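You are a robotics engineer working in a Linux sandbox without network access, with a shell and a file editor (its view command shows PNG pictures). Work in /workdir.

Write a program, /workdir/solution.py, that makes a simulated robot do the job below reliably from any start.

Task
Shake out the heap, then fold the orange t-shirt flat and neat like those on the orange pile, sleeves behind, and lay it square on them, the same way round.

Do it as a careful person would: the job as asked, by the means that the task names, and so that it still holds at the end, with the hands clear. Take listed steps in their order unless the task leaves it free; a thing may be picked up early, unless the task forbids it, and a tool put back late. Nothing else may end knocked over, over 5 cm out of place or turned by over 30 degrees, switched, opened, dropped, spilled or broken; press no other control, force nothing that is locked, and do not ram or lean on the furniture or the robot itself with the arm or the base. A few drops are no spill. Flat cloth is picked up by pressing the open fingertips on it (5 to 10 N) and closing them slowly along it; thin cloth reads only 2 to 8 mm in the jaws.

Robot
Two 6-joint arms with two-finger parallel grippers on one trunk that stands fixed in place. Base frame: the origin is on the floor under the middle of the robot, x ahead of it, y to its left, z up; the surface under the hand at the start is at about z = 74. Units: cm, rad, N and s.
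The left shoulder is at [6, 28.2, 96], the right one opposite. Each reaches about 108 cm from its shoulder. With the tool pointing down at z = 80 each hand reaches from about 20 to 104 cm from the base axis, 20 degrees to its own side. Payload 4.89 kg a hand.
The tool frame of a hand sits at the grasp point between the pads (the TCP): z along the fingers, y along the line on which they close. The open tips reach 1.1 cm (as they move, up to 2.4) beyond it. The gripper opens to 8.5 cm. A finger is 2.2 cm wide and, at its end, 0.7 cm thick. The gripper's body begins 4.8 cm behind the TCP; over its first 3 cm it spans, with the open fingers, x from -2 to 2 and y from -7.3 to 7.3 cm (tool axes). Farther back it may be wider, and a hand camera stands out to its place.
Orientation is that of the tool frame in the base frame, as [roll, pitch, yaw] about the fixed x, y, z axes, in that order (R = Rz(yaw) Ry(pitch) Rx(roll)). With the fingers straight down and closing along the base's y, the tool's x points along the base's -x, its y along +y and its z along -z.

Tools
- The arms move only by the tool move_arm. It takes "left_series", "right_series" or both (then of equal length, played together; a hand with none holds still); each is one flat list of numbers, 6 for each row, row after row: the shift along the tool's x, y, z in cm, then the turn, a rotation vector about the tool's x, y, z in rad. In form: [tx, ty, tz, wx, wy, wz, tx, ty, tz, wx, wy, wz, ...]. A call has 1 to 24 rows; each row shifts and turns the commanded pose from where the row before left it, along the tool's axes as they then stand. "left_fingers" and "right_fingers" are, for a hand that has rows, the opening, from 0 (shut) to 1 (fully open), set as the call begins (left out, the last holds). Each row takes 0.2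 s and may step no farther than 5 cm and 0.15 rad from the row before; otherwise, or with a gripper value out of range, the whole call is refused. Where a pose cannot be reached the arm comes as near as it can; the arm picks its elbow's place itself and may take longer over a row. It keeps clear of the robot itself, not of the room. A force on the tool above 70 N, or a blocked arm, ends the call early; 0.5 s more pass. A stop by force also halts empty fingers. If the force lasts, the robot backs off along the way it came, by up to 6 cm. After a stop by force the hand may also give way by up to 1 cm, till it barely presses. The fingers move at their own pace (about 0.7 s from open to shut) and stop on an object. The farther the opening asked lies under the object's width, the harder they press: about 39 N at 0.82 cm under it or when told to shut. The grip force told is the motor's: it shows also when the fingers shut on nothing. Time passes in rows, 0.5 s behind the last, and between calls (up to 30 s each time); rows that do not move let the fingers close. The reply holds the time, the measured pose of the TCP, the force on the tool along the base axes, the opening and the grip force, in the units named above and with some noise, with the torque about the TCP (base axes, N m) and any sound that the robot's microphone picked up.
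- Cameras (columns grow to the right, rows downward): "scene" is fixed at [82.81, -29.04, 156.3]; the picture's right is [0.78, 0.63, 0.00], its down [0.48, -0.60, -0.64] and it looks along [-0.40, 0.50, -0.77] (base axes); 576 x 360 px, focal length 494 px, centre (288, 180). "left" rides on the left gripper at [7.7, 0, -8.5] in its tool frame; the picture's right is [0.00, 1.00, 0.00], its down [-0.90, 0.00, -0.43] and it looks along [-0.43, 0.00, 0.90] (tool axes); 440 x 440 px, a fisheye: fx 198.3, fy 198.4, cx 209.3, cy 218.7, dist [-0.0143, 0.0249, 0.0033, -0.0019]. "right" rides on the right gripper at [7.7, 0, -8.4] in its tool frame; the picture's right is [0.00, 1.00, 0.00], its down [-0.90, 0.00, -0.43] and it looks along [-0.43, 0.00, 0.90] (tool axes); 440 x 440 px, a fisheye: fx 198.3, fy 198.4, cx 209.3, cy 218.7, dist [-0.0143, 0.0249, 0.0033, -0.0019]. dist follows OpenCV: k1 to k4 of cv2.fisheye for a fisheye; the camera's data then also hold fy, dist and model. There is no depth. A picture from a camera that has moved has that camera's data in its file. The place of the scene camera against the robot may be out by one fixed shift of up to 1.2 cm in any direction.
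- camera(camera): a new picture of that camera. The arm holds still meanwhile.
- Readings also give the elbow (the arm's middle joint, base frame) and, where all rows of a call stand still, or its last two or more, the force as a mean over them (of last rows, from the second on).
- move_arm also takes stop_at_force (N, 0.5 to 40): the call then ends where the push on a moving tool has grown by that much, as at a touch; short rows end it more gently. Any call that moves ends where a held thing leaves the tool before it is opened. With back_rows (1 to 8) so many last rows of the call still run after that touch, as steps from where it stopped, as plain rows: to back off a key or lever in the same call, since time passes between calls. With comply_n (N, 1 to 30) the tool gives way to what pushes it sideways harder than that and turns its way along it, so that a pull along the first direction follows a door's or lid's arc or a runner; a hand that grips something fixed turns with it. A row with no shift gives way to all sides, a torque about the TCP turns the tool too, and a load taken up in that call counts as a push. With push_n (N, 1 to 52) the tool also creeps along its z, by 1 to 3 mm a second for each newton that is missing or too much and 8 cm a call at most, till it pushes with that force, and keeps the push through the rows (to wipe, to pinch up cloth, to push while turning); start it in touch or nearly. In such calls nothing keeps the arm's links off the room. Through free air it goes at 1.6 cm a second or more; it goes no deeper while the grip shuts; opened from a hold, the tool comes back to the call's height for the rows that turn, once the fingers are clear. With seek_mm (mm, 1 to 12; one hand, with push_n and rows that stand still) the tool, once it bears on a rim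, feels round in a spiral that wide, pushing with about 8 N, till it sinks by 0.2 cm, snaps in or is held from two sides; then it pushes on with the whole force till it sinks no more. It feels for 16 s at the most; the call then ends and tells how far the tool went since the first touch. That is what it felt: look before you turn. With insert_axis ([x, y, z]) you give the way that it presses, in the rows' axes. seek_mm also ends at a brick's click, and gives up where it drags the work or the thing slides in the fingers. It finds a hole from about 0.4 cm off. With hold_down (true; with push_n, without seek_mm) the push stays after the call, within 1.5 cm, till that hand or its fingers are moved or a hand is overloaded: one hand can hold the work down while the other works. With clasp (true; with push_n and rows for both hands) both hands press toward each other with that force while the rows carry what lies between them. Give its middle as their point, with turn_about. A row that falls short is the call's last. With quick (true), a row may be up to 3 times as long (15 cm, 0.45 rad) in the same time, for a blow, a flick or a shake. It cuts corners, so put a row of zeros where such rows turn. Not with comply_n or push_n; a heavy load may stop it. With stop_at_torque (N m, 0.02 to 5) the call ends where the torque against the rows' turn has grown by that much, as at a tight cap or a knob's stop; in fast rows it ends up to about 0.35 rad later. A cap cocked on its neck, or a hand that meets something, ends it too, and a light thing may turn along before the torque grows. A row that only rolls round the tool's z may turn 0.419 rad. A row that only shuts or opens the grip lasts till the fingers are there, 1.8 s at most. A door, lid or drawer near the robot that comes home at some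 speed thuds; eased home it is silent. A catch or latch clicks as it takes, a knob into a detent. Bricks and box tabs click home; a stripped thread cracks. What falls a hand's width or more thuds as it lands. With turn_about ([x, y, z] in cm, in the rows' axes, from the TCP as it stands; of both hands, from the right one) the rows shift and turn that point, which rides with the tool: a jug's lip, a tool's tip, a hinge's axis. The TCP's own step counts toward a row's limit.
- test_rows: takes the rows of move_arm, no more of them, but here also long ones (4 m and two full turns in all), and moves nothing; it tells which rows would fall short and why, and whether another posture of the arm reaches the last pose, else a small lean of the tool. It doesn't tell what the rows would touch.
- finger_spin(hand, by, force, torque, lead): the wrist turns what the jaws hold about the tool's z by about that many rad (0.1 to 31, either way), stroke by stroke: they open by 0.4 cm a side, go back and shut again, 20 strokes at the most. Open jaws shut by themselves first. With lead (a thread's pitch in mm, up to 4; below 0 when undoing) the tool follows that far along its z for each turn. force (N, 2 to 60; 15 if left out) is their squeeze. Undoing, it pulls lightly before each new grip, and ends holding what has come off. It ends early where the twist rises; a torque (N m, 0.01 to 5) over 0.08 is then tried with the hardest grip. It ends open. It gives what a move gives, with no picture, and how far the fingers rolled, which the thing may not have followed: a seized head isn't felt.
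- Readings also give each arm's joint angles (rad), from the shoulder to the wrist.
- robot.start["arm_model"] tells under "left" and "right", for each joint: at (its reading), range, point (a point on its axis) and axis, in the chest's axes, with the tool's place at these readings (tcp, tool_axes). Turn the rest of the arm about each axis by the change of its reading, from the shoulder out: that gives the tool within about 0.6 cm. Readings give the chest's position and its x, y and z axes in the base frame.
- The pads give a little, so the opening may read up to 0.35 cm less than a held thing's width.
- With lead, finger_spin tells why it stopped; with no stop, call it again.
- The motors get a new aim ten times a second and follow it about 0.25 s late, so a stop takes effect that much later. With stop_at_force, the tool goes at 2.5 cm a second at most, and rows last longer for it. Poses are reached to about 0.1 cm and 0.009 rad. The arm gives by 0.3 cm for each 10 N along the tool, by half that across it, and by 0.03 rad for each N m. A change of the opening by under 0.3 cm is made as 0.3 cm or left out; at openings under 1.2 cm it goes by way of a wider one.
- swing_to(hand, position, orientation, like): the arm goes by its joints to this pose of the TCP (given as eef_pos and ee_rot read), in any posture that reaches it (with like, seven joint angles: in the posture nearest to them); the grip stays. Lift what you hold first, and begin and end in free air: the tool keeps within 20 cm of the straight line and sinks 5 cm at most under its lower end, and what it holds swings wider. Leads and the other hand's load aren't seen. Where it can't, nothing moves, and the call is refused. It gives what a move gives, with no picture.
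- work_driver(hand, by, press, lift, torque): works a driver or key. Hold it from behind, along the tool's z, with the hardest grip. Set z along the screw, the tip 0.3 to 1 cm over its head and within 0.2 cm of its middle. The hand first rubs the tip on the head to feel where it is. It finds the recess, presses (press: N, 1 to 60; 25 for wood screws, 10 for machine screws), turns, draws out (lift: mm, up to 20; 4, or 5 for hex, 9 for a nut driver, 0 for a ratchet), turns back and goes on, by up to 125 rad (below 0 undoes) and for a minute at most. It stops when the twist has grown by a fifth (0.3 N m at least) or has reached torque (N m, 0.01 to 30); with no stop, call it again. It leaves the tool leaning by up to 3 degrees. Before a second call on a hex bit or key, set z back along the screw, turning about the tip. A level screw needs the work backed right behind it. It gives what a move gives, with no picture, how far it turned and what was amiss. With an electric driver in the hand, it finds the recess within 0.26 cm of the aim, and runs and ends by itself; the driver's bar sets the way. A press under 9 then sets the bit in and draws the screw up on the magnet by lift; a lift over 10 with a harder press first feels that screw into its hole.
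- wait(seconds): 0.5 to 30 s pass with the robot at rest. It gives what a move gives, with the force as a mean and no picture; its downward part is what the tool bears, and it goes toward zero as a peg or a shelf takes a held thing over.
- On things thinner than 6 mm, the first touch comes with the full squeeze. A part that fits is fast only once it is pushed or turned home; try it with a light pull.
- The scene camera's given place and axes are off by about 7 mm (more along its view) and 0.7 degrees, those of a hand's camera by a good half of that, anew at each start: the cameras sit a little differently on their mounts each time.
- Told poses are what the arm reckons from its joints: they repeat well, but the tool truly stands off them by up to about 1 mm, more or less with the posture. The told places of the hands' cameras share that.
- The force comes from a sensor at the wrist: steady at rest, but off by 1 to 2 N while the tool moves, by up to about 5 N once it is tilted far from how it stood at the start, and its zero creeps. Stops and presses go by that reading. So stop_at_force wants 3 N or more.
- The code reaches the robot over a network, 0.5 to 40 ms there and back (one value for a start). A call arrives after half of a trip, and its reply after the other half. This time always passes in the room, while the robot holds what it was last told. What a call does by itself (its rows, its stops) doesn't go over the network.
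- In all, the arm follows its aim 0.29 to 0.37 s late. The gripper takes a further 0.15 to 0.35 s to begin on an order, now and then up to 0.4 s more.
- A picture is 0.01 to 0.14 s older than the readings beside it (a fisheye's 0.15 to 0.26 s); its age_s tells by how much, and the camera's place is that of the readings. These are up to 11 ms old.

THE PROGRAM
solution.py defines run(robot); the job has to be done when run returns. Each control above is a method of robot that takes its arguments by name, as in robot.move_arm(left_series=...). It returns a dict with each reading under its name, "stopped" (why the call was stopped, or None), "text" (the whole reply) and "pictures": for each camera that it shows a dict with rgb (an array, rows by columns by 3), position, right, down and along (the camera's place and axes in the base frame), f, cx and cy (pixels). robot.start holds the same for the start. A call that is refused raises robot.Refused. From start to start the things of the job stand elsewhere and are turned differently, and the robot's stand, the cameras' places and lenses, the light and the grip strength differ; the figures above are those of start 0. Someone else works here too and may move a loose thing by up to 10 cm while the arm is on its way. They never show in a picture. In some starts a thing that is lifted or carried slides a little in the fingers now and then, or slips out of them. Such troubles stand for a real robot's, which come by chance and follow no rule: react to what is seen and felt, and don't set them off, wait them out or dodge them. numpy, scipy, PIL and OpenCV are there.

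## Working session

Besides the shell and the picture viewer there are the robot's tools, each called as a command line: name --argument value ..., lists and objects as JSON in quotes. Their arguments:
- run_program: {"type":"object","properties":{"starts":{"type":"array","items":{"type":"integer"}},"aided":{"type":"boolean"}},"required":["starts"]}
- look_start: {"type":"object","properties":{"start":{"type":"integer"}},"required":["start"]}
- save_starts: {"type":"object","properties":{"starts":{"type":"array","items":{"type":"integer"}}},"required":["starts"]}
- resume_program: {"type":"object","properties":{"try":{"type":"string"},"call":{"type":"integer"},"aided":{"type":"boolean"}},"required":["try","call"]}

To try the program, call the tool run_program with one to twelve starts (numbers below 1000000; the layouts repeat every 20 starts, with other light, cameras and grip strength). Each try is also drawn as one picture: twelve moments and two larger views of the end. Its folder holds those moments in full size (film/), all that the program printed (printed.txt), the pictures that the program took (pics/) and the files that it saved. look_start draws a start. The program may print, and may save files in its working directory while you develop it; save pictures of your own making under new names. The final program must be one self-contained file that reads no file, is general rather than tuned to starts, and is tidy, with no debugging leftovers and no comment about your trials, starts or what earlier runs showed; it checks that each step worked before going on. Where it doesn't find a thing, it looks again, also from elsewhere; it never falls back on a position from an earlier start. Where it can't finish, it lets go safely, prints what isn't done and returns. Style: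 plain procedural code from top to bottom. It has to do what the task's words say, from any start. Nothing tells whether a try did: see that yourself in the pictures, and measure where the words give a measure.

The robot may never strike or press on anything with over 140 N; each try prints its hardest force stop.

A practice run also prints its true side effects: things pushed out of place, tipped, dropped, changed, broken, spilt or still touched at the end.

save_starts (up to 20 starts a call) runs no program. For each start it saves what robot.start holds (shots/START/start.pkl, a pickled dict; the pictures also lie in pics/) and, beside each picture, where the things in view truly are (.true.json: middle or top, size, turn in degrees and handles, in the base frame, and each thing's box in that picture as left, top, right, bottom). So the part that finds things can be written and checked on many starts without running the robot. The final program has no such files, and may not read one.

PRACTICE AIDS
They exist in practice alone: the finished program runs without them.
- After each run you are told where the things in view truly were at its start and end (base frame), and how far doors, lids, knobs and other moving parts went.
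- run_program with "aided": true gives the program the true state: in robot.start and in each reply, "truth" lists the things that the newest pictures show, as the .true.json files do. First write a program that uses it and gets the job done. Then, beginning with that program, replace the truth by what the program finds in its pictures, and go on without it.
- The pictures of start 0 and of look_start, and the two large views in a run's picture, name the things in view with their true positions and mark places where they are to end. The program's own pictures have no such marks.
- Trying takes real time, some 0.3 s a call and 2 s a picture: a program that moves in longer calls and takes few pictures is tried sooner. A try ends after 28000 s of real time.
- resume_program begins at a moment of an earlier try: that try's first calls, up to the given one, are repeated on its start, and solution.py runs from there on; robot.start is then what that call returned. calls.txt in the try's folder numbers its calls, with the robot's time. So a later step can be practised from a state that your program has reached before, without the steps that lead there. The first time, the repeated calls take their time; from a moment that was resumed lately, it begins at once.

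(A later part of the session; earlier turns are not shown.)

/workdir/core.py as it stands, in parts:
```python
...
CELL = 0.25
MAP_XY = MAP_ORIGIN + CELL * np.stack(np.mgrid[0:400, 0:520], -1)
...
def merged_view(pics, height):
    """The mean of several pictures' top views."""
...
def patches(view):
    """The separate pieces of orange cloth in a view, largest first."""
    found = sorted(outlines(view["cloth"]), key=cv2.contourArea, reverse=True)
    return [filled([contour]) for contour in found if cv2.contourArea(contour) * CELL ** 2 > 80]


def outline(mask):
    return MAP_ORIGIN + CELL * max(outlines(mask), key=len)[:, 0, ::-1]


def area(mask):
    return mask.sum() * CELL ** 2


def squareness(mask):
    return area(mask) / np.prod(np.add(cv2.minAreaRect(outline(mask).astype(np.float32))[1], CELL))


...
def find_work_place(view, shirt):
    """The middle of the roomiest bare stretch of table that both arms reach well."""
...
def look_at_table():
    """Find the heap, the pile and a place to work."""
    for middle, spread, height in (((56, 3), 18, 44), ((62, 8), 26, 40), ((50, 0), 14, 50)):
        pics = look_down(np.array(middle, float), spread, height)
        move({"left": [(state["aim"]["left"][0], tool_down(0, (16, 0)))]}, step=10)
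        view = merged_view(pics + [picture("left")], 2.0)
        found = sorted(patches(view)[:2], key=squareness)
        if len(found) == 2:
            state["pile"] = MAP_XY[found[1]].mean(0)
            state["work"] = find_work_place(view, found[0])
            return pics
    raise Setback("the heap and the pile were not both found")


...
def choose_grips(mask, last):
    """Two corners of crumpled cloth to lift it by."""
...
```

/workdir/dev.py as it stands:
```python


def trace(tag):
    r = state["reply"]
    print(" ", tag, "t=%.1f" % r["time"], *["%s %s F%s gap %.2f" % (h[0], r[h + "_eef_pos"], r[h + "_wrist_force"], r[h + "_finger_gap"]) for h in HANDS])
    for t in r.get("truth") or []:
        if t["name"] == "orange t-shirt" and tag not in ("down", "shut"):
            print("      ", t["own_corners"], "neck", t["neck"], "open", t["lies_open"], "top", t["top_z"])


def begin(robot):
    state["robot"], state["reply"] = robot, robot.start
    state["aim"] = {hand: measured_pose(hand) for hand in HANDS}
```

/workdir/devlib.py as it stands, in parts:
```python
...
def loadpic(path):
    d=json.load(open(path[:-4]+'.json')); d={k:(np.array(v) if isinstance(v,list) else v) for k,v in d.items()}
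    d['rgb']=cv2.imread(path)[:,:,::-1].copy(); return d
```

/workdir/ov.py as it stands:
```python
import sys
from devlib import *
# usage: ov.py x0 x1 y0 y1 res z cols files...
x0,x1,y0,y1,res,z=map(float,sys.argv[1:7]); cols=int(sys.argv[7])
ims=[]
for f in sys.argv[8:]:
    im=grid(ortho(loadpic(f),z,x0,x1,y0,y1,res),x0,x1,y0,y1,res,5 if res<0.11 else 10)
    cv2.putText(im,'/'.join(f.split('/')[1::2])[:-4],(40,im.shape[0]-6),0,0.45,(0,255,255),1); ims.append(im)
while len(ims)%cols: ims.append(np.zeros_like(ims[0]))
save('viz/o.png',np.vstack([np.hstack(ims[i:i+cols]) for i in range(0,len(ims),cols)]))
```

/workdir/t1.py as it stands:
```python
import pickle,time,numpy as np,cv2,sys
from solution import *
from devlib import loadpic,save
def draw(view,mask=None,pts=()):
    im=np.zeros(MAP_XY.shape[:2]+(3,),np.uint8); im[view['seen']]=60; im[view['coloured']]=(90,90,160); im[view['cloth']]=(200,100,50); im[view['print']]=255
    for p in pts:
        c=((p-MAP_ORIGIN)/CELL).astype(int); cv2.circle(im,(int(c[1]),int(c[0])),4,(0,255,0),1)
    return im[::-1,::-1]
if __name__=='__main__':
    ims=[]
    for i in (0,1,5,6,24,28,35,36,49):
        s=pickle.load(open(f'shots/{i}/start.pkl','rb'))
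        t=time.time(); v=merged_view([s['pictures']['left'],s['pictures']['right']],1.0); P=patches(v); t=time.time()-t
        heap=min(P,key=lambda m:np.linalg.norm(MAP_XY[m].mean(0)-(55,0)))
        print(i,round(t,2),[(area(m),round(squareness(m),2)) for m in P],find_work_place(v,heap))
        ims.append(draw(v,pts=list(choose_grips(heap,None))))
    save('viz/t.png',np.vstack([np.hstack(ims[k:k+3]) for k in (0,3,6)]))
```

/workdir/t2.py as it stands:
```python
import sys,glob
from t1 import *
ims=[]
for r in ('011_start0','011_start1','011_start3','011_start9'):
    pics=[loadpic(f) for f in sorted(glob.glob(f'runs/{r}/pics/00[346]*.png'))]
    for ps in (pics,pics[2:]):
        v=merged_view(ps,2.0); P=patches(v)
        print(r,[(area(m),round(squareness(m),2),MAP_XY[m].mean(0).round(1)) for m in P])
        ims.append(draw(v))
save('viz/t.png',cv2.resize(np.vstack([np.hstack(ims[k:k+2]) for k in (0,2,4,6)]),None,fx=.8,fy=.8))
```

View /workdir/viz/o.png

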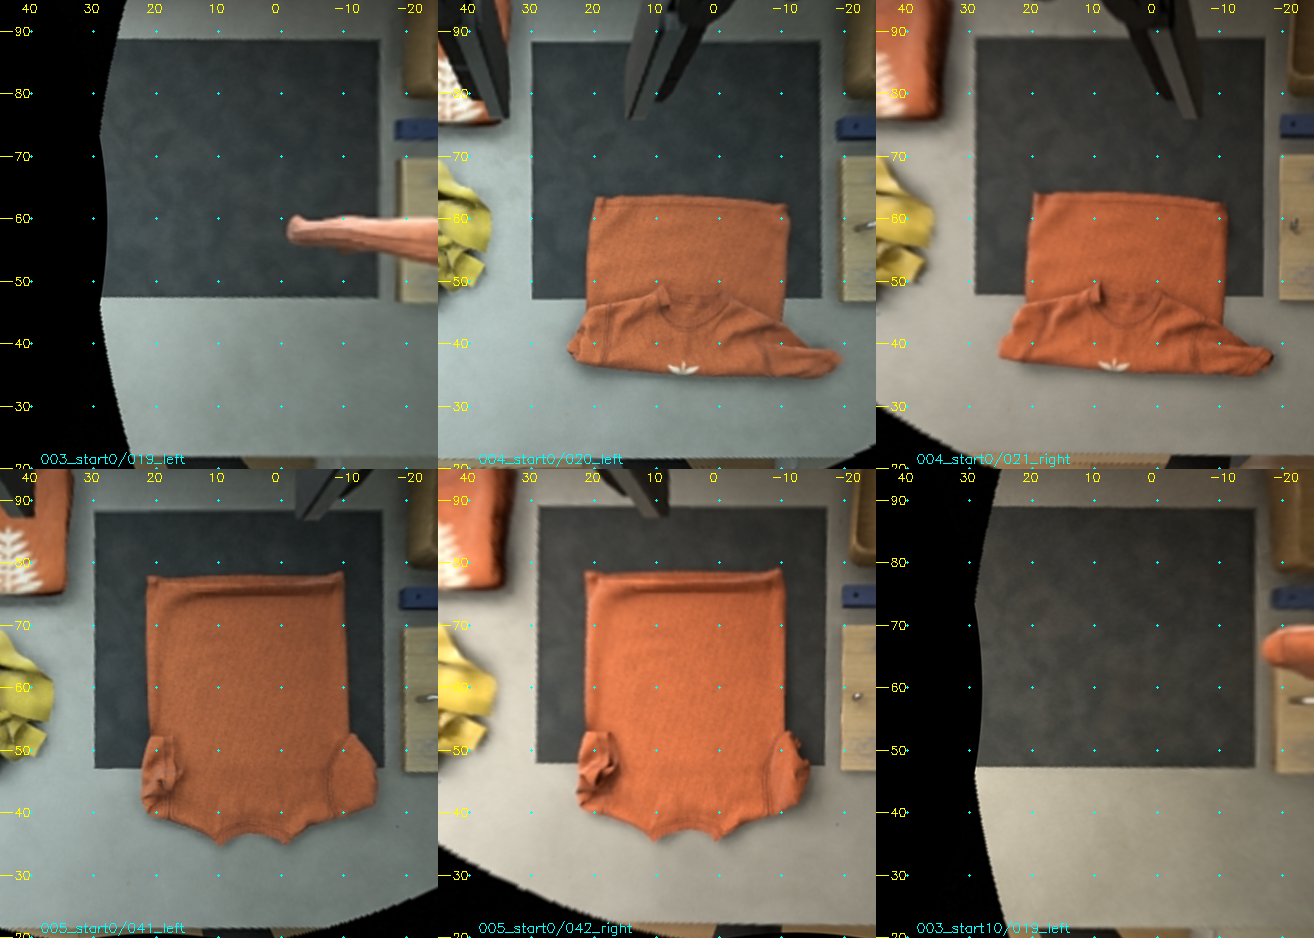

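```bash
cd /workdir && python3 - <<'EOF'
s=open('core.py').read()
s=s.replace('''    return area(mask) / np.prod(np.add(cv2.minAreaRect(outline(mask).astype(np.float32))[1], CELL))
''','''    hull = cv2.convexHull(outline(mask).astype(np.float32))
    return cv2.contourArea(hull) / np.prod(cv2.minAreaRect(hull)[1])
''')
s=s.replace('''        if len(found) == 2:
''','''        if len(found) == 2 and squareness(found[1]) > 0.88:
''')
open('core.py','w').write(s)
EOF
cat core.py dev.py m1.py > solution.py; cat >> t2.py <<'EOF'
for r in ('011_start0','011_start1','011_start3','011_start9'):
    pics=[loadpic(f) for f in sorted(glob.glob(f'runs/{r}/pics/00[346]*.png'))]
    v=merged_view(pics,2.0); P=sorted(patches(v)[:2],key=squareness); print(find_work_place(v,P[0]))
    v=merged_view(pics[:2],0.8); m=sorted(patches(v)[:2],key=lambda m:MAP_XY[m].mean(0)[0])[0]; print(choose_grips(m,None))
EOF
python3 t2.py; python3 - <<'EOF'
import json
for i in range(20):
    d=json.load(open(f'/workdir/shots/{i}/pics/000_scene.true.json'))
    d=d['things'] if isinstance(d,dict) else d
    print(i,[(t['centre'],t.get('neck'),t.get('yaw')) for t in d if 'orange t' in t['name']])
EOF
```

```text
011_start0 [(np.float64(342.8125), np.float64(0.93), array([88. , 42.6])), (np.float64(270.5), np.float64(0.82), array([54.9,  1.2]))]
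011_start0 [(np.float64(329.875), np.float64(0.93), array([88.3, 42.6])), (np.float64(271.625), np.float64(0.8), array([55.1,  1.3]))]
011_start1 [(np.float64(327.4375), np.float64(0.93), array([91. , 33.5])), (np.float64(291.5), np.float64(0.83), array([59.6, -9.1]))]
011_start1 [(np.float64(334.0), np.float64(0.94), array([90.8, 33.4])), (np.float64(301.125), np.float64(0.82), array([59.3, -9.4]))]
011_start3 [(np.float64(364.9375), np.float64(0.91), array([93.7, 50.8])), (np.float64(274.1875), np.float64(0.82), array([59.8,  5.4]))]
011_start3 [(np.float64(353.1875), np.float64(0.91), array([94.1, 51. ])), (np.float64(278.0625), np.float64(0.82), array([60.5,  5.7]))]
011_start9 [(np.float64(320.6875), np.float64(0.93), array([94.6, 43.6])), (np.float64(276.3125), np.float64(0.83), array([65.3,  1. ]))]
011_start9 [(np.float64(322.625), np.float64(0.92), array([94.5, 43.6])), (np.float64(278.4375), np.float64(0.83), array([65.1,  1.2]))]
[55.  8.]
(array([59.25, -9.25]), array([46.  ,  7.75]))
[57. -2.]
(array([ 64.25, -19.75]), array([51.  , -2.25]))
[58. 14.]
(array([54.75, 15.75]), array([68.25, -1.5 ]))
[59.  8.]
(array([56.5,  7.5]), array([74.25, -6.  ]))
0 [([54.8, 1.5, 77.6], [63.2, 0.1, 74.4], None), ([85.9, 42.6, 77.1], None, -90.0)]
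1 [([59.8, -8.5, 77.6], [68.2, -9.9, 74.4], None)]
2 [([54.8, 1.5, 77.6], [63.2, 0.1, 74.4], None)]
3 [([59.1, 5.5, 77.6], [50.8, 6.9, 74.2], None)]
4 [([59.1, -4.5, 77.6], [50.8, -3.1, 74.2], None)]
5 [([54.1, -9.5, 77.6], [45.8, -8.1, 74.2], None), ([84.0, 36.2, 77.1], None, -81.0), ([85.1, 37.3, 75.0], None, -83.0)]
6 [([54.8, -3.5, 77.6], [63.2, -4.9, 74.4], None), ([85.2, 38.3, 77.1], None, -90.0)]
7 [([59.1, 0.5, 77.6], [50.8, 1.9, 74.2], None), ([91.7, 44.3, 77.1], None, -85.0), ([92.9, 45.1, 75.0], None, -88.0)]
8 [([54.8, 6.5, 77.6], [63.2, 5.1, 74.4], None), ([84.0, 48.8, 77.1], None, -83.0), ([85.2, 49.7, 75.0], None, -86.0)]
9 [([64.8, 1.5, 77.6], [73.2, 0.1, 74.4], None), ([93.3, 43.9, 77.1], None, -80.0), ([94.4, 45.1, 75.0], None, -83.0)]
10 [([54.1, 0.5, 77.6], [45.8, 1.9, 74.2], None)]
11 [([59.1, -4.5, 77.6], [50.8, -3.1, 74.2], None), ([88.5, 40.4, 77.1], None, -89.0)]
12 [([59.8, 6.5, 77.6], [68.2, 5.1, 74.4], None), ([87.9, 48.3, 77.1], None, -86.0), ([89.1, 48.9, 75.0], None, -89.0)]
13 [([54.1, 0.5, 77.6], [45.8, 1.9, 74.2], None)]
14 [([59.8, -8.5, 77.6], [68.2, -9.9, 74.4], None), ([89.6, 36.8, 77.1], None, -102.0)]
15 [([54.1, 5.5, 77.6], [45.8, 6.9, 74.2], None), ([83.8, 47.8, 77.1], None, -85.0), ([85.0, 48.5, 75.0], None, -88.0)]
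16 [([59.8, 6.5, 77.6], [68.2, 5.1, 74.4], None)]
17 [([54.1, 0.5, 77.6], [45.8, 1.9, 74.2], None), ([85.4, 45.4, 77.1], None, -87.0)]
18 [([54.1, 5.5, 77.6], [45.8, 6.9, 74.2], None), ([82.7, 49.6, 77.1], None, -86.0)]
19 [([54.8, 1.5, 77.6], [63.2, 0.1, 74.4], None), ([84.4, 46.7, 77.1], None, -84.0)]
```

```bash
cd /workdir && sed -i 's/squareness(found\[1\]) > 0.88/squareness(found[1]) > 0.87/' core.py && cat core.py dev.py m1.py > solution.py
```

```text
(no output)
```

run_program --starts '[0,3]' --aided true

```text
start 0: the program ran to its end; ended at 61 s after 40 calls; force stops 0; side effects: none; picture: runs/012_start0/film.png
truly, at the start (base frame, cm): orange t-shirt middle [54.8, 1.5, 77.6], its own corners (two of the hem, then the upper outer ends) [[48.8, 1.3, 74.4], [54.5, 1.8, 74.3], [58.2, -7.8, 74.3], [50.5, 8.6, 74.3]], the middle of its top edge [63.2, 0.1, 74.4], 19% lying open; clamp board middle [58.5, -33.5, 76.9], turned -90.0 degrees; blue clamp bar middle [74.7, -33.5, 74.7], turned -90.0 degrees; black knob nut middle [63.0, -52.7, 74.8], turned 90.0 degrees; yellow napkin middle [57.4, 45.8, 76.1], its own corners [[53.3, 51.2, 74.0], [49.5, 39.9, 75.0], [55.0, 38.0, 74.1], [69.3, 56.1, 74.1]], 26% lying open; round blue block middle [55.0, -53.5, 74.8], turned 90.0 degrees; black knob nut middle [69.5, -52.7, 74.8], turned 90.0 degrees; shallow wooden tray middle [89.2, -34.4, 76.2], turned -94.0 degrees; folded orange t-shirt middle [85.9, 42.6, 77.1], turned -90.0 degrees
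truly, at the end (base frame, cm): orange t-shirt middle [56.7, 8.5, 74.7], its own corners (two of the hem, then the upper outer ends) [[78.5, 24.1, 76.2], [78.2, -6.7, 76.1], [44.7, -10.4, 74.1], [44.4, 25.5, 74.6]], the middle of its top edge [36.7, 8.3, 74.2], 89% lying open
.3 l [47.32, 17.83, 126.45] F[-0.2, -1.1, -0.3] gap 0.37 r [47.18, -1.93, 126.47] F[-1.0, 0.2, 0.0] gap 0.59
       [[45.0, 17.0, 101.5], [48.4, 7.2, 103.9], [46.9, 0.7, 124.5], [45.8, 16.0, 119.5]] neck [48.9, 8.2, 106.2] open 0.13 top 126.3
  half 10.1 pull 0.1
  half 11.7 pull 0.3
  half 13.3 pull 0.1
  half 14.9 pull 0.1
  half 16.5 pull 0.4
  half 18.1 pull 0.3
  half 19.7 pull 0.9
  half 21.3 pull 3.5
  shaken t=27.9 l [47.42, 29.73, 126.4] F[-0.4, -1.7, -0.4] gap 0.37 r [47.21, -13.87, 126.46] F[-1.4, 2.0, -0.2] gap 0.41
       [[47.7, 27.0, 101.0], [47.8, -2.2, 99.6], [46.9, -11.1, 124.3], [46.1, 26.2, 119.6]] neck [47.1, 9.5, 112.1] open 0.12 top 126.2
LOOK area 910 [([78.0, 14.0], 0.26), ([78.0, 8.0], 0.28), ([77.0, 30.0], 0.28), ([76.0, -14.0], 0.29), ([52.0, 27.0], 0.32), ([50.0, -3.0], 0.32)] [0.5, 2.22, 3.28, 3.34, 3.43, 3.81, 3.93]
  look t=37.6 l [63.79, 20.89, 115.71] F[0.1, 0.5, -0.3] gap 8.51 r [63.57, -5.03, 115.82] F[-0.3, -0.2, 0.8] gap 8.51
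       [[52.4, 28.0, 74.4], [50.8, -3.1, 74.9], [74.2, -12.0, 74.8], [70.8, 26.3, 76.7]] neck [63.7, 9.8, 74.4] open 0.62 top 77.3
HEM [51.25  11.875] [ 0.99877284 -0.04952593] True 13.6073
  down t=41.3 l [53.31, 26.51, 76.69] F[0.0, -0.5, 6.1] gap 4.22 r [51.58, -2.69, 76.67] F[-0.8, -0.3, 1.9] gap 4.22
  shut t=43.5 l [53.3, 26.51, 76.89] F[1.3, -0.6, 5.4] gap 0.33 r [51.62, -2.67, 76.84] F[0.5, 1.4, 5.3] gap 0.30
  lifted t=47.0 l [47.37, 22.58, 126.42] F[0.1, -0.7, -0.3] gap 0.33 r [47.07, -6.64, 126.44] F[-1.0, -0.1, -0.3] gap 0.30
       [[47.2, 22.9, 123.7], [47.0, -6.1, 124.5], [43.8, -7.3, 91.1], [47.1, 23.1, 91.3]] neck [46.7, 7.8, 83.8] open 0.15 top 126.6
  half 14.9 pull 1.3
  half 16.5 pull 5.9
  shaken t=51.4 l [47.34, 24.32, 126.4] F[-0.2, -1.7, -0.5] gap 0.33 r [47.08, -8.36, 126.43] F[-1.4, 0.9, -0.3] gap 0.30
       [[47.2, 24.7, 123.7], [47.0, -7.8, 124.6], [40.8, -8.4, 91.3], [42.4, 24.5, 91.4]] neck [42.6, 7.9, 84.3] open 0.14 top 126.6
LOOK area 1341 [([44.0, -11.0], 0.23), ([44.0, 26.0], 0.27), ([79.0, 24.0], 0.32), ([78.0, -8.0], 0.35), ([36.0, 3.0], 0.36), ([51.0, -10.0], 0.38), ([52.0, 26.0], 0.39), ([36.0, 12.0], 0.4)] [0.66, 2.07, 2.14, 2.26, 2.41, 2.41, 2.43]
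  look t=61.1 l [63.75, 20.98, 115.67] F[0.1, -0.4, -0.1] gap 8.51 r [63.56, -5.01, 115.77] F[-0.2, 0.0, 0.8] gap 8.51
       [[78.5, 24.1, 76.2], [78.2, -6.7, 76.1], [44.7, -10.4, 74.1], [44.4, 25.5, 74.6]] neck [36.7, 8.3, 74.2] open 0.89 top 77.8
HEM [78.75   7.875] [-0.99950437  0.03148045] False 0.87448335

start 3: the program ran to its end; ended at 86 s after 54 calls; force stops 0; side effects: none; picture: runs/012_start3/film.png
truly, at the start (base frame, cm): orange t-shirt middle [59.1, 5.5, 77.6], its own corners (two of the hem, then the upper outer ends) [[65.2, 5.7, 74.4], [59.5, 5.2, 74.3], [55.8, 14.8, 74.3], [63.5, -1.6, 74.3]], the middle of its top edge [50.8, 6.9, 74.2], 19% lying open; yellow napkin middle [62.4, 50.8, 76.1], its own corners [[58.3, 56.2, 74.0], [54.5, 44.9, 75.0], [60.0, 43.0, 74.1], [74.3, 61.1, 74.1]], 26% lying open; clamp board middle [63.5, -28.5, 76.9], turned -90.0 degrees; blue clamp bar middle [79.7, -28.5, 74.7], turned -90.0 degrees
truly, at the end (base frame, cm): orange t-shirt middle [63.0, 12.2, 75.0], its own corners (two of the hem, then the upper outer ends) [[78.7, 0.8, 74.7], [81.6, 29.1, 75.8], [46.9, 31.0, 75.0], [53.3, -1.1, 76.2]], the middle of its top edge [50.5, 9.7, 74.2], 75% lying open
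l [57.04, 25.9, 76.89] F[1.4, -0.8, 6.5] gap 0.29 r [58.45, -3.02, 76.87] F[1.5, -0.7, 5.1] gap 0.32
  lifted t=42.8 l [65.05, 28.59, 126.43] F[1.4, -0.2, 1.5] gap 0.29 r [65.12, -0.41, 126.29] F[0.4, -1.1, -1.1] gap 0.32
       [[65.0, 0.9, 125.1], [65.0, 28.6, 124.6], [64.3, 28.8, 90.5], [69.3, -3.0, 92.5]] neck [64.6, 14.2, 85.2] open 0.16 top 126.7
  half 14.8 pull 0.8
  half 16.4 pull 4.9
  shaken t=49.3 l [65.01, 30.58, 126.42] F[1.1, -1.2, 1.4] gap 0.29 r [65.03, -2.4, 126.3] F[0.3, -0.6, -1.2] gap 0.29
       [[65.0, -1.1, 125.2], [64.9, 30.6, 124.6], [60.5, 31.3, 91.0], [62.0, -3.9, 92.2]] neck [60.2, 14.4, 86.1] open 0.14 top 126.6
MISSED left [36.  29.6 78.1] [ 79.97  30.48 123.39] 
MISSED right [36.  -1.6 78.1] [ 78.64  -2.25 123.5 ] 
LOOK area 441 [([88.0, -5.0], 0.27), ([88.0, 26.0], 0.29), ([74.0, -4.0], 0.31), ([76.0, 33.0], 0.32), ([80.0, -8.0], 0.33)] [0.86, 4.02]
  look t=60.2 l [65.62, 26.96, 115.96] F[0.0, 0.0, 0.4] gap 8.53 r [65.53, 0.97, 115.87] F[0.0, -0.3, 0.5] gap 8.53
       [[89.3, 2.7, 75.3], [85.0, 23.5, 78.1], [77.2, 32.3, 74.3], [76.1, -4.5, 74.3]] neck [79.7, 13.7, 74.4] open 0.29 top 79.3
HEM [87.75  10.875] [-0.99987202  0.01599795] False 28.092787
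  down t=64.0 l [87.01, 25.85, 76.84] F[-0.2, 0.2, 2.5] gap 4.23 r [86.75, -3.98, 76.69] F[-0.4, -0.2, 0.6] gap 4.23
  shut t=65.8 l [86.98, 25.85, 77.0] F[-0.5, -0.6, 5.9] gap 0.29 r [86.77, -3.96, 76.72] F[-0.5, -0.5, 5.3] gap 0.20
  lifted t=70.6 l [48.88, 28.82, 126.2] F[1.7, 0.3, 1.4] gap 0.29 r [49.17, -0.76, 126.27] F[0.5, -1.6, -0.5] gap 0.20
       [[52.8, 0.4, 121.4], [48.1, 26.7, 126.5], [45.6, 28.2, 92.1], [45.4, 3.2, 100.4]] neck [52.0, 7.3, 90.1] open 0.15 top 127.4
  half 15.1 pull 0.4
  half 16.7 pull 3.2
  shaken t=76.5 l [48.76, 31.22, 126.23] F[1.4, -1.0, 1.4] gap 0.29 r [49.05, -3.2, 126.32] F[0.5, -0.6, -1.4] gap 0.20
       [[52.4, 0.1, 121.4], [47.9, 29.1, 126.5], [41.3, 25.6, 93.2], [43.3, -0.1, 100.6]] neck [49.7, 7.3, 90.2] open 0.16 top 127.5
LOOK area 1161 [([47.0, 32.0], 0.23), ([82.0, 29.0], 0.33), ([81.0, -2.0], 0.35), ([46.0, 12.0], 0.35), ([53.0, -7.0], 0.38), ([56.0, 30.0], 0.38), ([48.0, 5.0], 0.42)] [0.81, 0.84, 1.47, 2.63, 2.7, 2.71, 3.2]
  look t=85.9 l [65.29, 26.92, 115.67] F[0.1, 0.2, -0.2] gap 8.53 r [65.52, 1.05, 115.77] F[0.4, -0.5, 0.0] gap 8.53
       [[78.7, 0.8, 74.7], [81.6, 29.1, 75.8], [46.9, 31.0, 75.0], [53.3, -1.1, 76.2]] neck [50.5, 9.7, 74.2] open 0.75 top 78.5
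HEM [81.375 13.5  ] [-0.99921358  0.03965133] True 5.8662577
```

```bash
cd /workdir; ls -la --time-style=full-iso runs/ | tail -3
```

```text
drwxr-xr-x  4 agent agent 4096 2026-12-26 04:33:40.319740382 +0000 011_start9
drwxr-xr-x  4 agent agent 4096 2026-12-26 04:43:14.359714602 +0000 012_start0
drwxr-xr-x  4 agent agent 4096 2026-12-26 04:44:14.319711910 +0000 012_start3
```

```bash
cd /workdir && ls runs/012_start0/pics/*.png runs/012_start3/pics/*.png | xargs -n1 basename | tr '\n' ' '; head -c 2500 runs/012_start3/printed.txt; python3 ov.py 20 100 -25 45 0.16 74.8 3 $(ls runs/012_start0/pics/*left.png | tail -2)  $(ls runs/012_start0/pics/*right.png | tail -1) $(ls runs/012_start3/pics/*left.png | tail -3)
```

```text
000_left.png 000_right.png 000_scene.png 003_left.png 004_right.png 006_left.png 030_left.png 032_right.png 049_left.png 050_right.png 000_left.png 000_right.png 000_scene.png 003_left.png 004_right.png 006_left.png 029_left.png 030_right.png 047_left.png 048_right.png 065_left.png 066_right.png pile [92.21149201 50.38939985] work [57. 14.]
LOOK area 285 [([55.0, 16.0], 0.34), ([63.0, 14.0], 0.36), ([68.0, -2.0], 0.37), ([51.0, 12.0], 0.38), ([56.0, -4.0], 0.39), ([69.0, 6.0], 0.4), ([50.0, 6.0], 0.4)] []
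  look t=3.9 l [64.56, 20.95, 118.02] F[-0.1, 0.6, 0.4] gap 8.53 r [64.51, -15.04, 117.96] F[0.3, -0.3, -0.2] gap 8.53
       [[65.2, 5.7, 74.4], [59.5, 5.2, 74.3], [55.8, 14.8, 74.3], [63.5, -1.6, 74.3]] neck [50.8, 6.9, 74.2] open 0.19 top 86.4
GRIPS [54.75 15.75] [68. -2.]
  down t=9.1 l [54.43, 14.93, 76.88] F[0.4, -0.2, 1.9] gap 4.21 r [67.3, -1.81, 76.87] F[0.4, -0.9, 0.9] gap 4.23
  shut t=11.6 l [54.47, 14.88, 76.96] F[-0.1, -0.2, 6.3] gap 0.43 r [67.27, -1.82, 76.99] F[-0.9, -1.6, 6.9] gap 0.49
  lifted t=15.0 l [49.13, 24.16, 126.38] F[1.6, 0.1, 1.2] gap 0.43 r [49.13, 4.05, 126.29] F[0.3, -1.1, -0.9] gap 0.43
       [[43.7, 3.3, 102.9], [48.6, 21.0, 98.3], [49.3, 21.9, 124.1], [50.5, 6.4, 122.2]] neck [44.7, 15.8, 106.5] open 0.14 top 126.4
  half 10.4 pull 0.0
  half 12.0 pull 0.2
  half 13.6 pull -0.3
  half 15.2 pull 0.1
  half 16.8 pull -0.0
  half 18.4 pull 0.1
  half 20.0 pull 0.8
  half 21.6 pull 4.0
  shaken t=24.2 l [49.11, 35.91, 126.39] F[0.9, -1.2, 1.3] gap 0.43 r [49.15, -7.76, 126.44] F[0.3, -0.3, -1.2] gap 0.43
       [[51.0, -4.0, 101.2], [52.7, 25.6, 101.2], [49.3, 33.7, 124.2], [50.2, -4.3, 121.8]] neck [49.5, 13.3, 112.4] open 0.17 top 126.5
LOOK area 859 [([79.0, 36.0], 0.25), ([81.0, -6.0], 0.27), ([56.0, 26.0], 0.32), ([82.0, 9.0], 0.32), ([58.0, -4.0], 0.33), ([81.0, 16.0], 0.35)] [0.72, 3.59, 3.59, 3.68, 3.83, 3.84]
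  look t=33.8 l [65.61, 26.97, 115.77] F[-0.1, -0.1, 0.3] gap 8.53 r [65.58, 1.15, 115.77] F[-0.2, -0.4, 0.2] gap 8.53
       [[57.6, -2.4, 75.3], [56.1, 27.0, 74.6], [78.2, 34.1, 74.8], [75.4, -3.1, 74.7]] neck [65.7, 14.6, 74.8] open 0.57 top 77.6
HEM [56.625 11.25 ] [0.99835799 0.05728284] False 15.683872
  down t=37.4 l [56.94, 25.87, 76.72] F[-0.3, -1.1, 6.5] gap 4.21 r [58.44, -3.03, 76.7] F[-0.5, -0.4, 4.6] gap 4.21
  shut t=39.2 l [57.04, 25.9, 76.89] F[1.4, -0.8, 6.5] gap 0.29 r [58.45, -3.02, 76.87] F[1.5, -0.7, 5.1] gap 0.32
  lifted t=42.8 l [65.05, 28.59, 126.43] F[1.4, -0.2, 1.5] gap 0.29 r [65.12, -0.41, 126.29] F[0.4, -1.1, -1.1] gap 0.32
       [[65.0, 0.9, 125.1], [65.0, 28.6, 124.6], [64.3, 28.8, 90.5], [69.3, -3.0, 92.5]] neck [64.6, 14.2, 85.2] open 0.16 top 126.7
  half 14.8 pull 0.8
  half 16.4 pull 4.9
  shaken t=49.3 l [65.01, 30.58, 126.42] F[1.1, -1.2, 1.4] gap 0.29 r [65.0
```

View /workdir/viz/o.png

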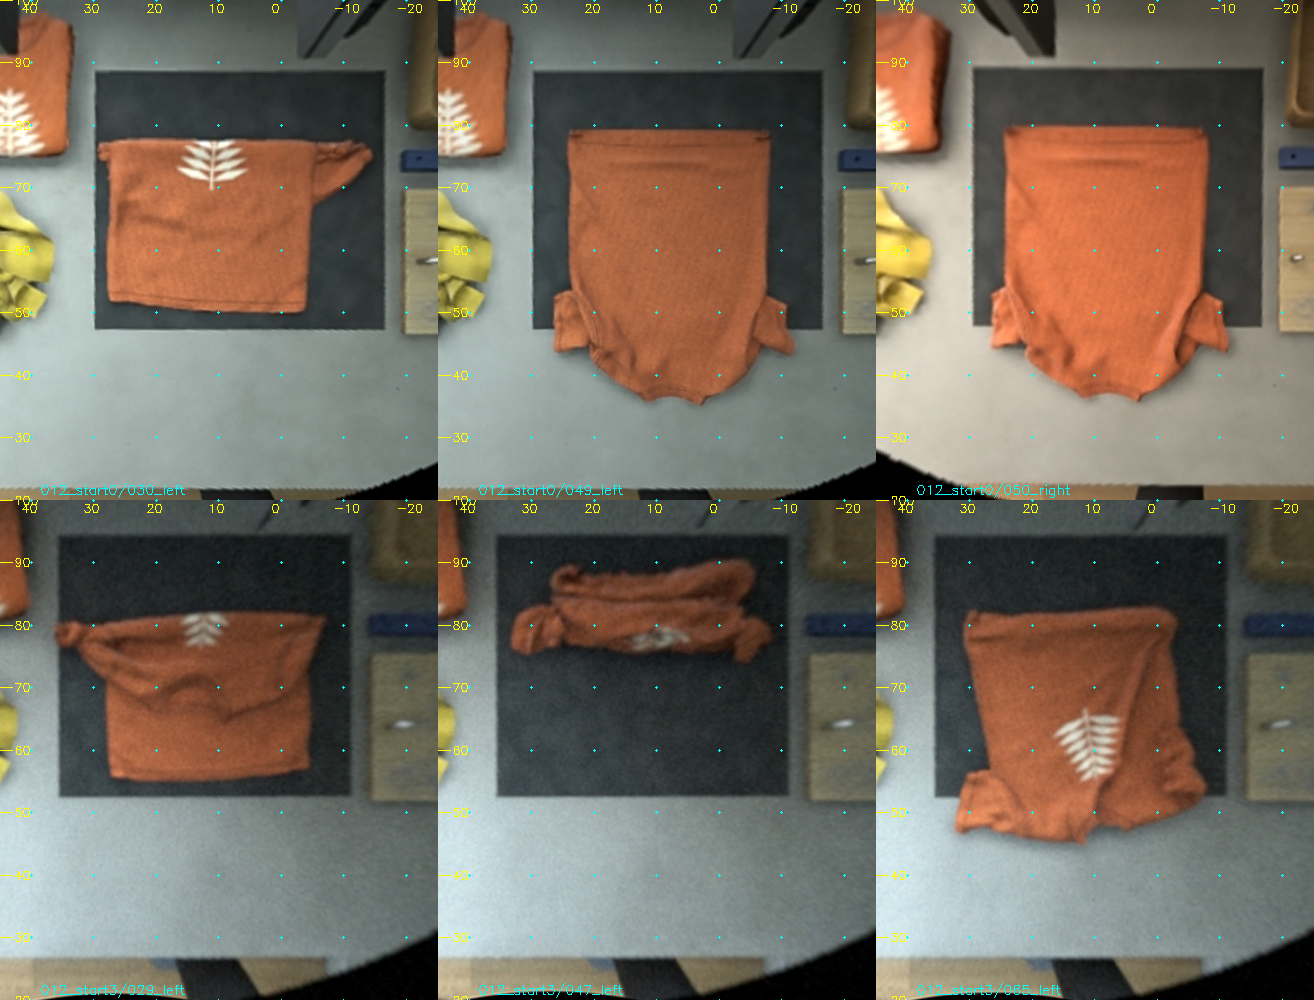

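```bash
cd /workdir && cat kin.py e5.py e6.py e7.py
```

```text
import numpy as np, pickle
from scipy.spatial.transform import Rotation as Rot
from scipy.optimize import least_squares
from base import down
M=pickle.load(open('shots/0/start.pkl','rb'))['arm_model']
IDX=[0,1,3,4,5,6]
def fk(hand,q,points=False):
    m=M[hand]; R=np.eye(3); t=np.zeros(3); pts=[]
    for j,i in enumerate(IDX):
        a=np.array(m['axis'][i]); a/=np.linalg.norm(a); p=np.array(m['point'][i])
        pts.append(R@p+t+[0,0,96])
        Q=Rot.from_rotvec(a*(q[j]-m['at'][i])).as_matrix()
        t=t+R@(p-Q@p); R=R@Q
    out=(R@np.array(m['tcp'])+t+[0,0,96], R@np.array(m['tool_axes']).T)
    return out+(pts,) if points else out
def ik(hand,p,R,q0=None):
    m=M[hand]
    if q0 is None: q0=np.array(m['at'])[IDX]
    lo=np.array(m['range'])[IDX,0]; hi=np.array(m['range'])[IDX,1]
    def f(q):
        a,A=fk(hand,q); return np.r_[a-p,20*Rot.from_matrix(A.T@R).as_rotvec()]
    r=least_squares(f,np.clip(q0,lo+1e-3,hi-1e-3),bounds=(lo,hi))
    return r.x,np.linalg.norm(r.fun)

def side(sign, far, near, a, b, line_y):
    """sign=+1: left side."""
    pts = {far: np.array(a, float), near: np.array(b, float)}
    go({h: [((p[0], p[1], 84), down()), ((p[0], p[1], 77.2), None)] for h, p in pts.items()}, {h: 0.45 for h in pts})
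    go({h: [((p[0], p[1], 76.55), None)] for h, p in pts.items()})
    show("down")
    if sign > 0:
        hold({h: 0 for h in pts}, 1, push_n=6)
    else:
        go({h: [((p[0], p[1], 76.75), None)] for h, p in pts.items()}, {h: 0 for h in pts}, step=0.04)
    show("shut")
    tracks = {}
    for h, p in pts.items():
        r = abs(p[1] - line_y)
        tr = []
        for t in np.linspace(0, 1, 10)[1:]:
            ang = np.pi * t
            lean = 30 * t
            R = down(0, 0, sign * lean)
            tip = np.array([p[0], line_y + sign * (r - 0.8) * np.cos(ang) + sign * 0.8 * (1 - t), 74.5 + 0.75 * r * np.sin(ang) + 1.6 * t])
            tr.append((tip - 2.3 * R[:, 2], R))
        tracks[h] = tr
    play(tracks)
    show("over", True)
    look("scene")
    hold({h: 0.3 for h in pts}, 1)
    go({h: [(S["aim"][h][0] + (0, -sign * 2.5, 6), None)] for h in pts})
    show("free")


def run(robot):
    begin(robot)
    go({"left": [((76, 21, 95), down())], "right": [((45, 5, 95), down())]})
    side(1, "left", "right", (76.5, 20.7), (46, 21.5), 14.6)
    go({"left": [((70, 30, 100), down()), ((45, 12, 100), None)], "right": [((50, -12, 100), down()), ((74, -15, 100), None)]})
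    look("left"); look("right")
    side(-1, "right", "left", (77, -9.4), (46, -13.8), -3.4)
    go({"left": [((45, 15, 100), down()), ((58, 20, 108), None)], "right": [((74, -10, 100), down()), ((58, -12, 108), None)]}, {"left": 1, "right": 1})
    look("left"); look("right"); look("scene")
    show("seen", True)

def side(sign, far, near, a, b, line_y):
    pts = {far: np.array(a, float), near: np.array(b, float)}
    go({h: [((p[0], p[1], 84), down()), ((p[0], p[1], 77.6), None), ((p[0], p[1], 76.6), None)] for h, p in pts.items()}, {h: 0.5 for h in pts})
    hold({h: 0 for h in pts}, 1, push_n=6)
    show("shut")
    tracks = {}
    for h, p in pts.items():
        r = abs(p[1] - line_y)
        tr = []
        for t in np.linspace(0, 1, 10)[1:]:
            ang = np.pi * t
            lean = 30 * t
            R = down(0, 0, sign * lean)
            tip = np.array([p[0], line_y + sign * (r - 0.8) * np.cos(ang) + sign * 0.8 * (1 - t), 74.5 + 0.7 * r * np.sin(ang) + 1.6 * t])
            tr.append((tip - 2.3 * R[:, 2], R))
        tracks[h] = tr
    play(tracks)
    hold({h: 0.3 for h in pts}, 1)
    go({h: [(S["aim"][h][0] + (0, -sign * 2, 6), None)] for h in pts})
    show("free")


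def run(robot):
    begin(robot)
    side(-1, "right", "left", (76.3, -7.6), (46, -13.0), -2.6)
    go({"left": [((45, 22, 95), down()), ((60, 10, 106), None)], "right": [((72, -15, 90), down()), ((65, -25, 100), down(90, 25))]}, {"left": 1, "right": 1})
    P = cloth_points(look("left"), 75.3, (25, 90, -18, 28))
    x1 = np.percentile(P[:, 0], 99.3)
    Q = P[P[:, 0] > x1 - 3]
    y0, y1 = np.percentile(Q[:, 1], [2, 98])
    x0 = P[:, 0].min()
    Q = P[(P[:, 0] > x0 + 4) & (P[:, 0] < x0 + 8)]
    ym = np.mean(np.percentile(Q[:, 1], [2, 98]))
    print(x0, x1, y0, y1, ym)
    R = {"left": down(-90, 22), "right": down(90, 22)}
    ys = {"left": y1 - 2.8, "right": y0 + 2.8}
    def at(h, x, z, shift=0.0, lean=0.0):
        Q = Rot.from_euler("y", -lean, degrees=True).as_matrix() @ R[h]
        return np.array([x, ys[h] + shift, z]) - 2.3 * Q[:, 2], Q
    go({h: [at(h, x1 - 1.2, 84), at(h, x1 - 1.2, 76), at(h, x1 - 1.2, 74.9)] for h in HANDS}, {"left": 0.55, "right": 0.55})
    show("down")
    hold({h: 0 for h in HANDS}, 1, push_n=6)
    show("shut")
    fold = x0 + 22.3
    r = x1 - 1.5 - fold
    shift = ym - (y0 + y1) / 2
    play({h: [at(h, fold + (r - 1.0 * t) * np.cos(np.pi * t), 75 + 0.6 * r * np.sin(np.pi * t) + 3 * t, shift * t, 25 * t) for t in np.linspace(0, 1, 17)[1:]] for h in HANDS})
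    show("over", True)
    look("scene")
    hold({h: 0.35 for h in HANDS}, 1)
    go({"left": [(S["aim"]["left"][0] + (-3, 1, 6), None), ((50, 10, 100), down())], "right": [(S["aim"]["right"][0] + (-3, -1, 6), None), ((50, -25, 100), down())]})
    hold({h: 1 for h in HANDS}, 1)
    look("left"); look("right"); look("scene")
    show("seen", True)

def run(robot):
    begin(robot)
    P = cloth_points(look("left"), 75.5, (25, 90, -18, 28))
    x1 = np.percentile(P[:, 0], 99.3)
    Q = P[P[:, 0] > x1 - 3]
    ym = np.mean(np.percentile(Q[:, 1], [2, 98]))
    print(x1, ym)
    gap, tilt = 6.5, 48
    def R(p):
        return turned((0, -1, 0), p, down(-90))
    def low(x, z):
        Q = R(-tilt)
        side = Q[:, 1] * -np.sign(Q[2, 1])
        return np.array([x, ym, z]) - tip_reach(gap) * Q[:, 2] - (gap / 2 + 0.7) * side, Q
    go({"left": [low(x1 + 2, 84), low(x1 + 2, 75.5), low(x1 + 2, 74.2)]}, {"left": gap / 8.5})
    show("down")
    go({"left": [low(x1 + 1.5, 74.0)]})
    show("down")
    go({"left": [low(x1 - 3, 74.05)]}, step=1.0)
    show("in", True)
    look("left"); look("scene")
    go({"left": [(S["aim"]["left"][0] + (0, 0, 0.3), None)]}, {"left": 0}, step=0.06)
    show("shut", True)
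    look("left"); look("scene")
    p = S["aim"]["left"][0]
    go({"left": [((p[0] - 4, ym, 88), R(-30)), ((p[0] - 10, ym, 96), R(-10)), ((p[0] - 10, ym, 104), R(0)), ((68, ym + 8, 104), R(0))], "right": [((45, -25, 92), down(90, 50))] * 4}, step=3)
    show("up", True)
    look("right"); look("scene")
    go({"left": [((76, ym + 8, 97), R(25)), ((70, ym + 8, 90), R(40)), ((58, ym + 8, 80), R(48)), ((55, ym + 8, 77.5), R(48))]}, step=2.5)
    show("laid", True)
    look("scene")
    hold({"left": 0.45}, 1)
    go({"left": [((49, ym + 8, 78), None), ((47, ym + 8, 86), None), ((62, ym + 8, 100), down())]})
    look("left"); look("right"); look("scene")
    show("seen", True)
```

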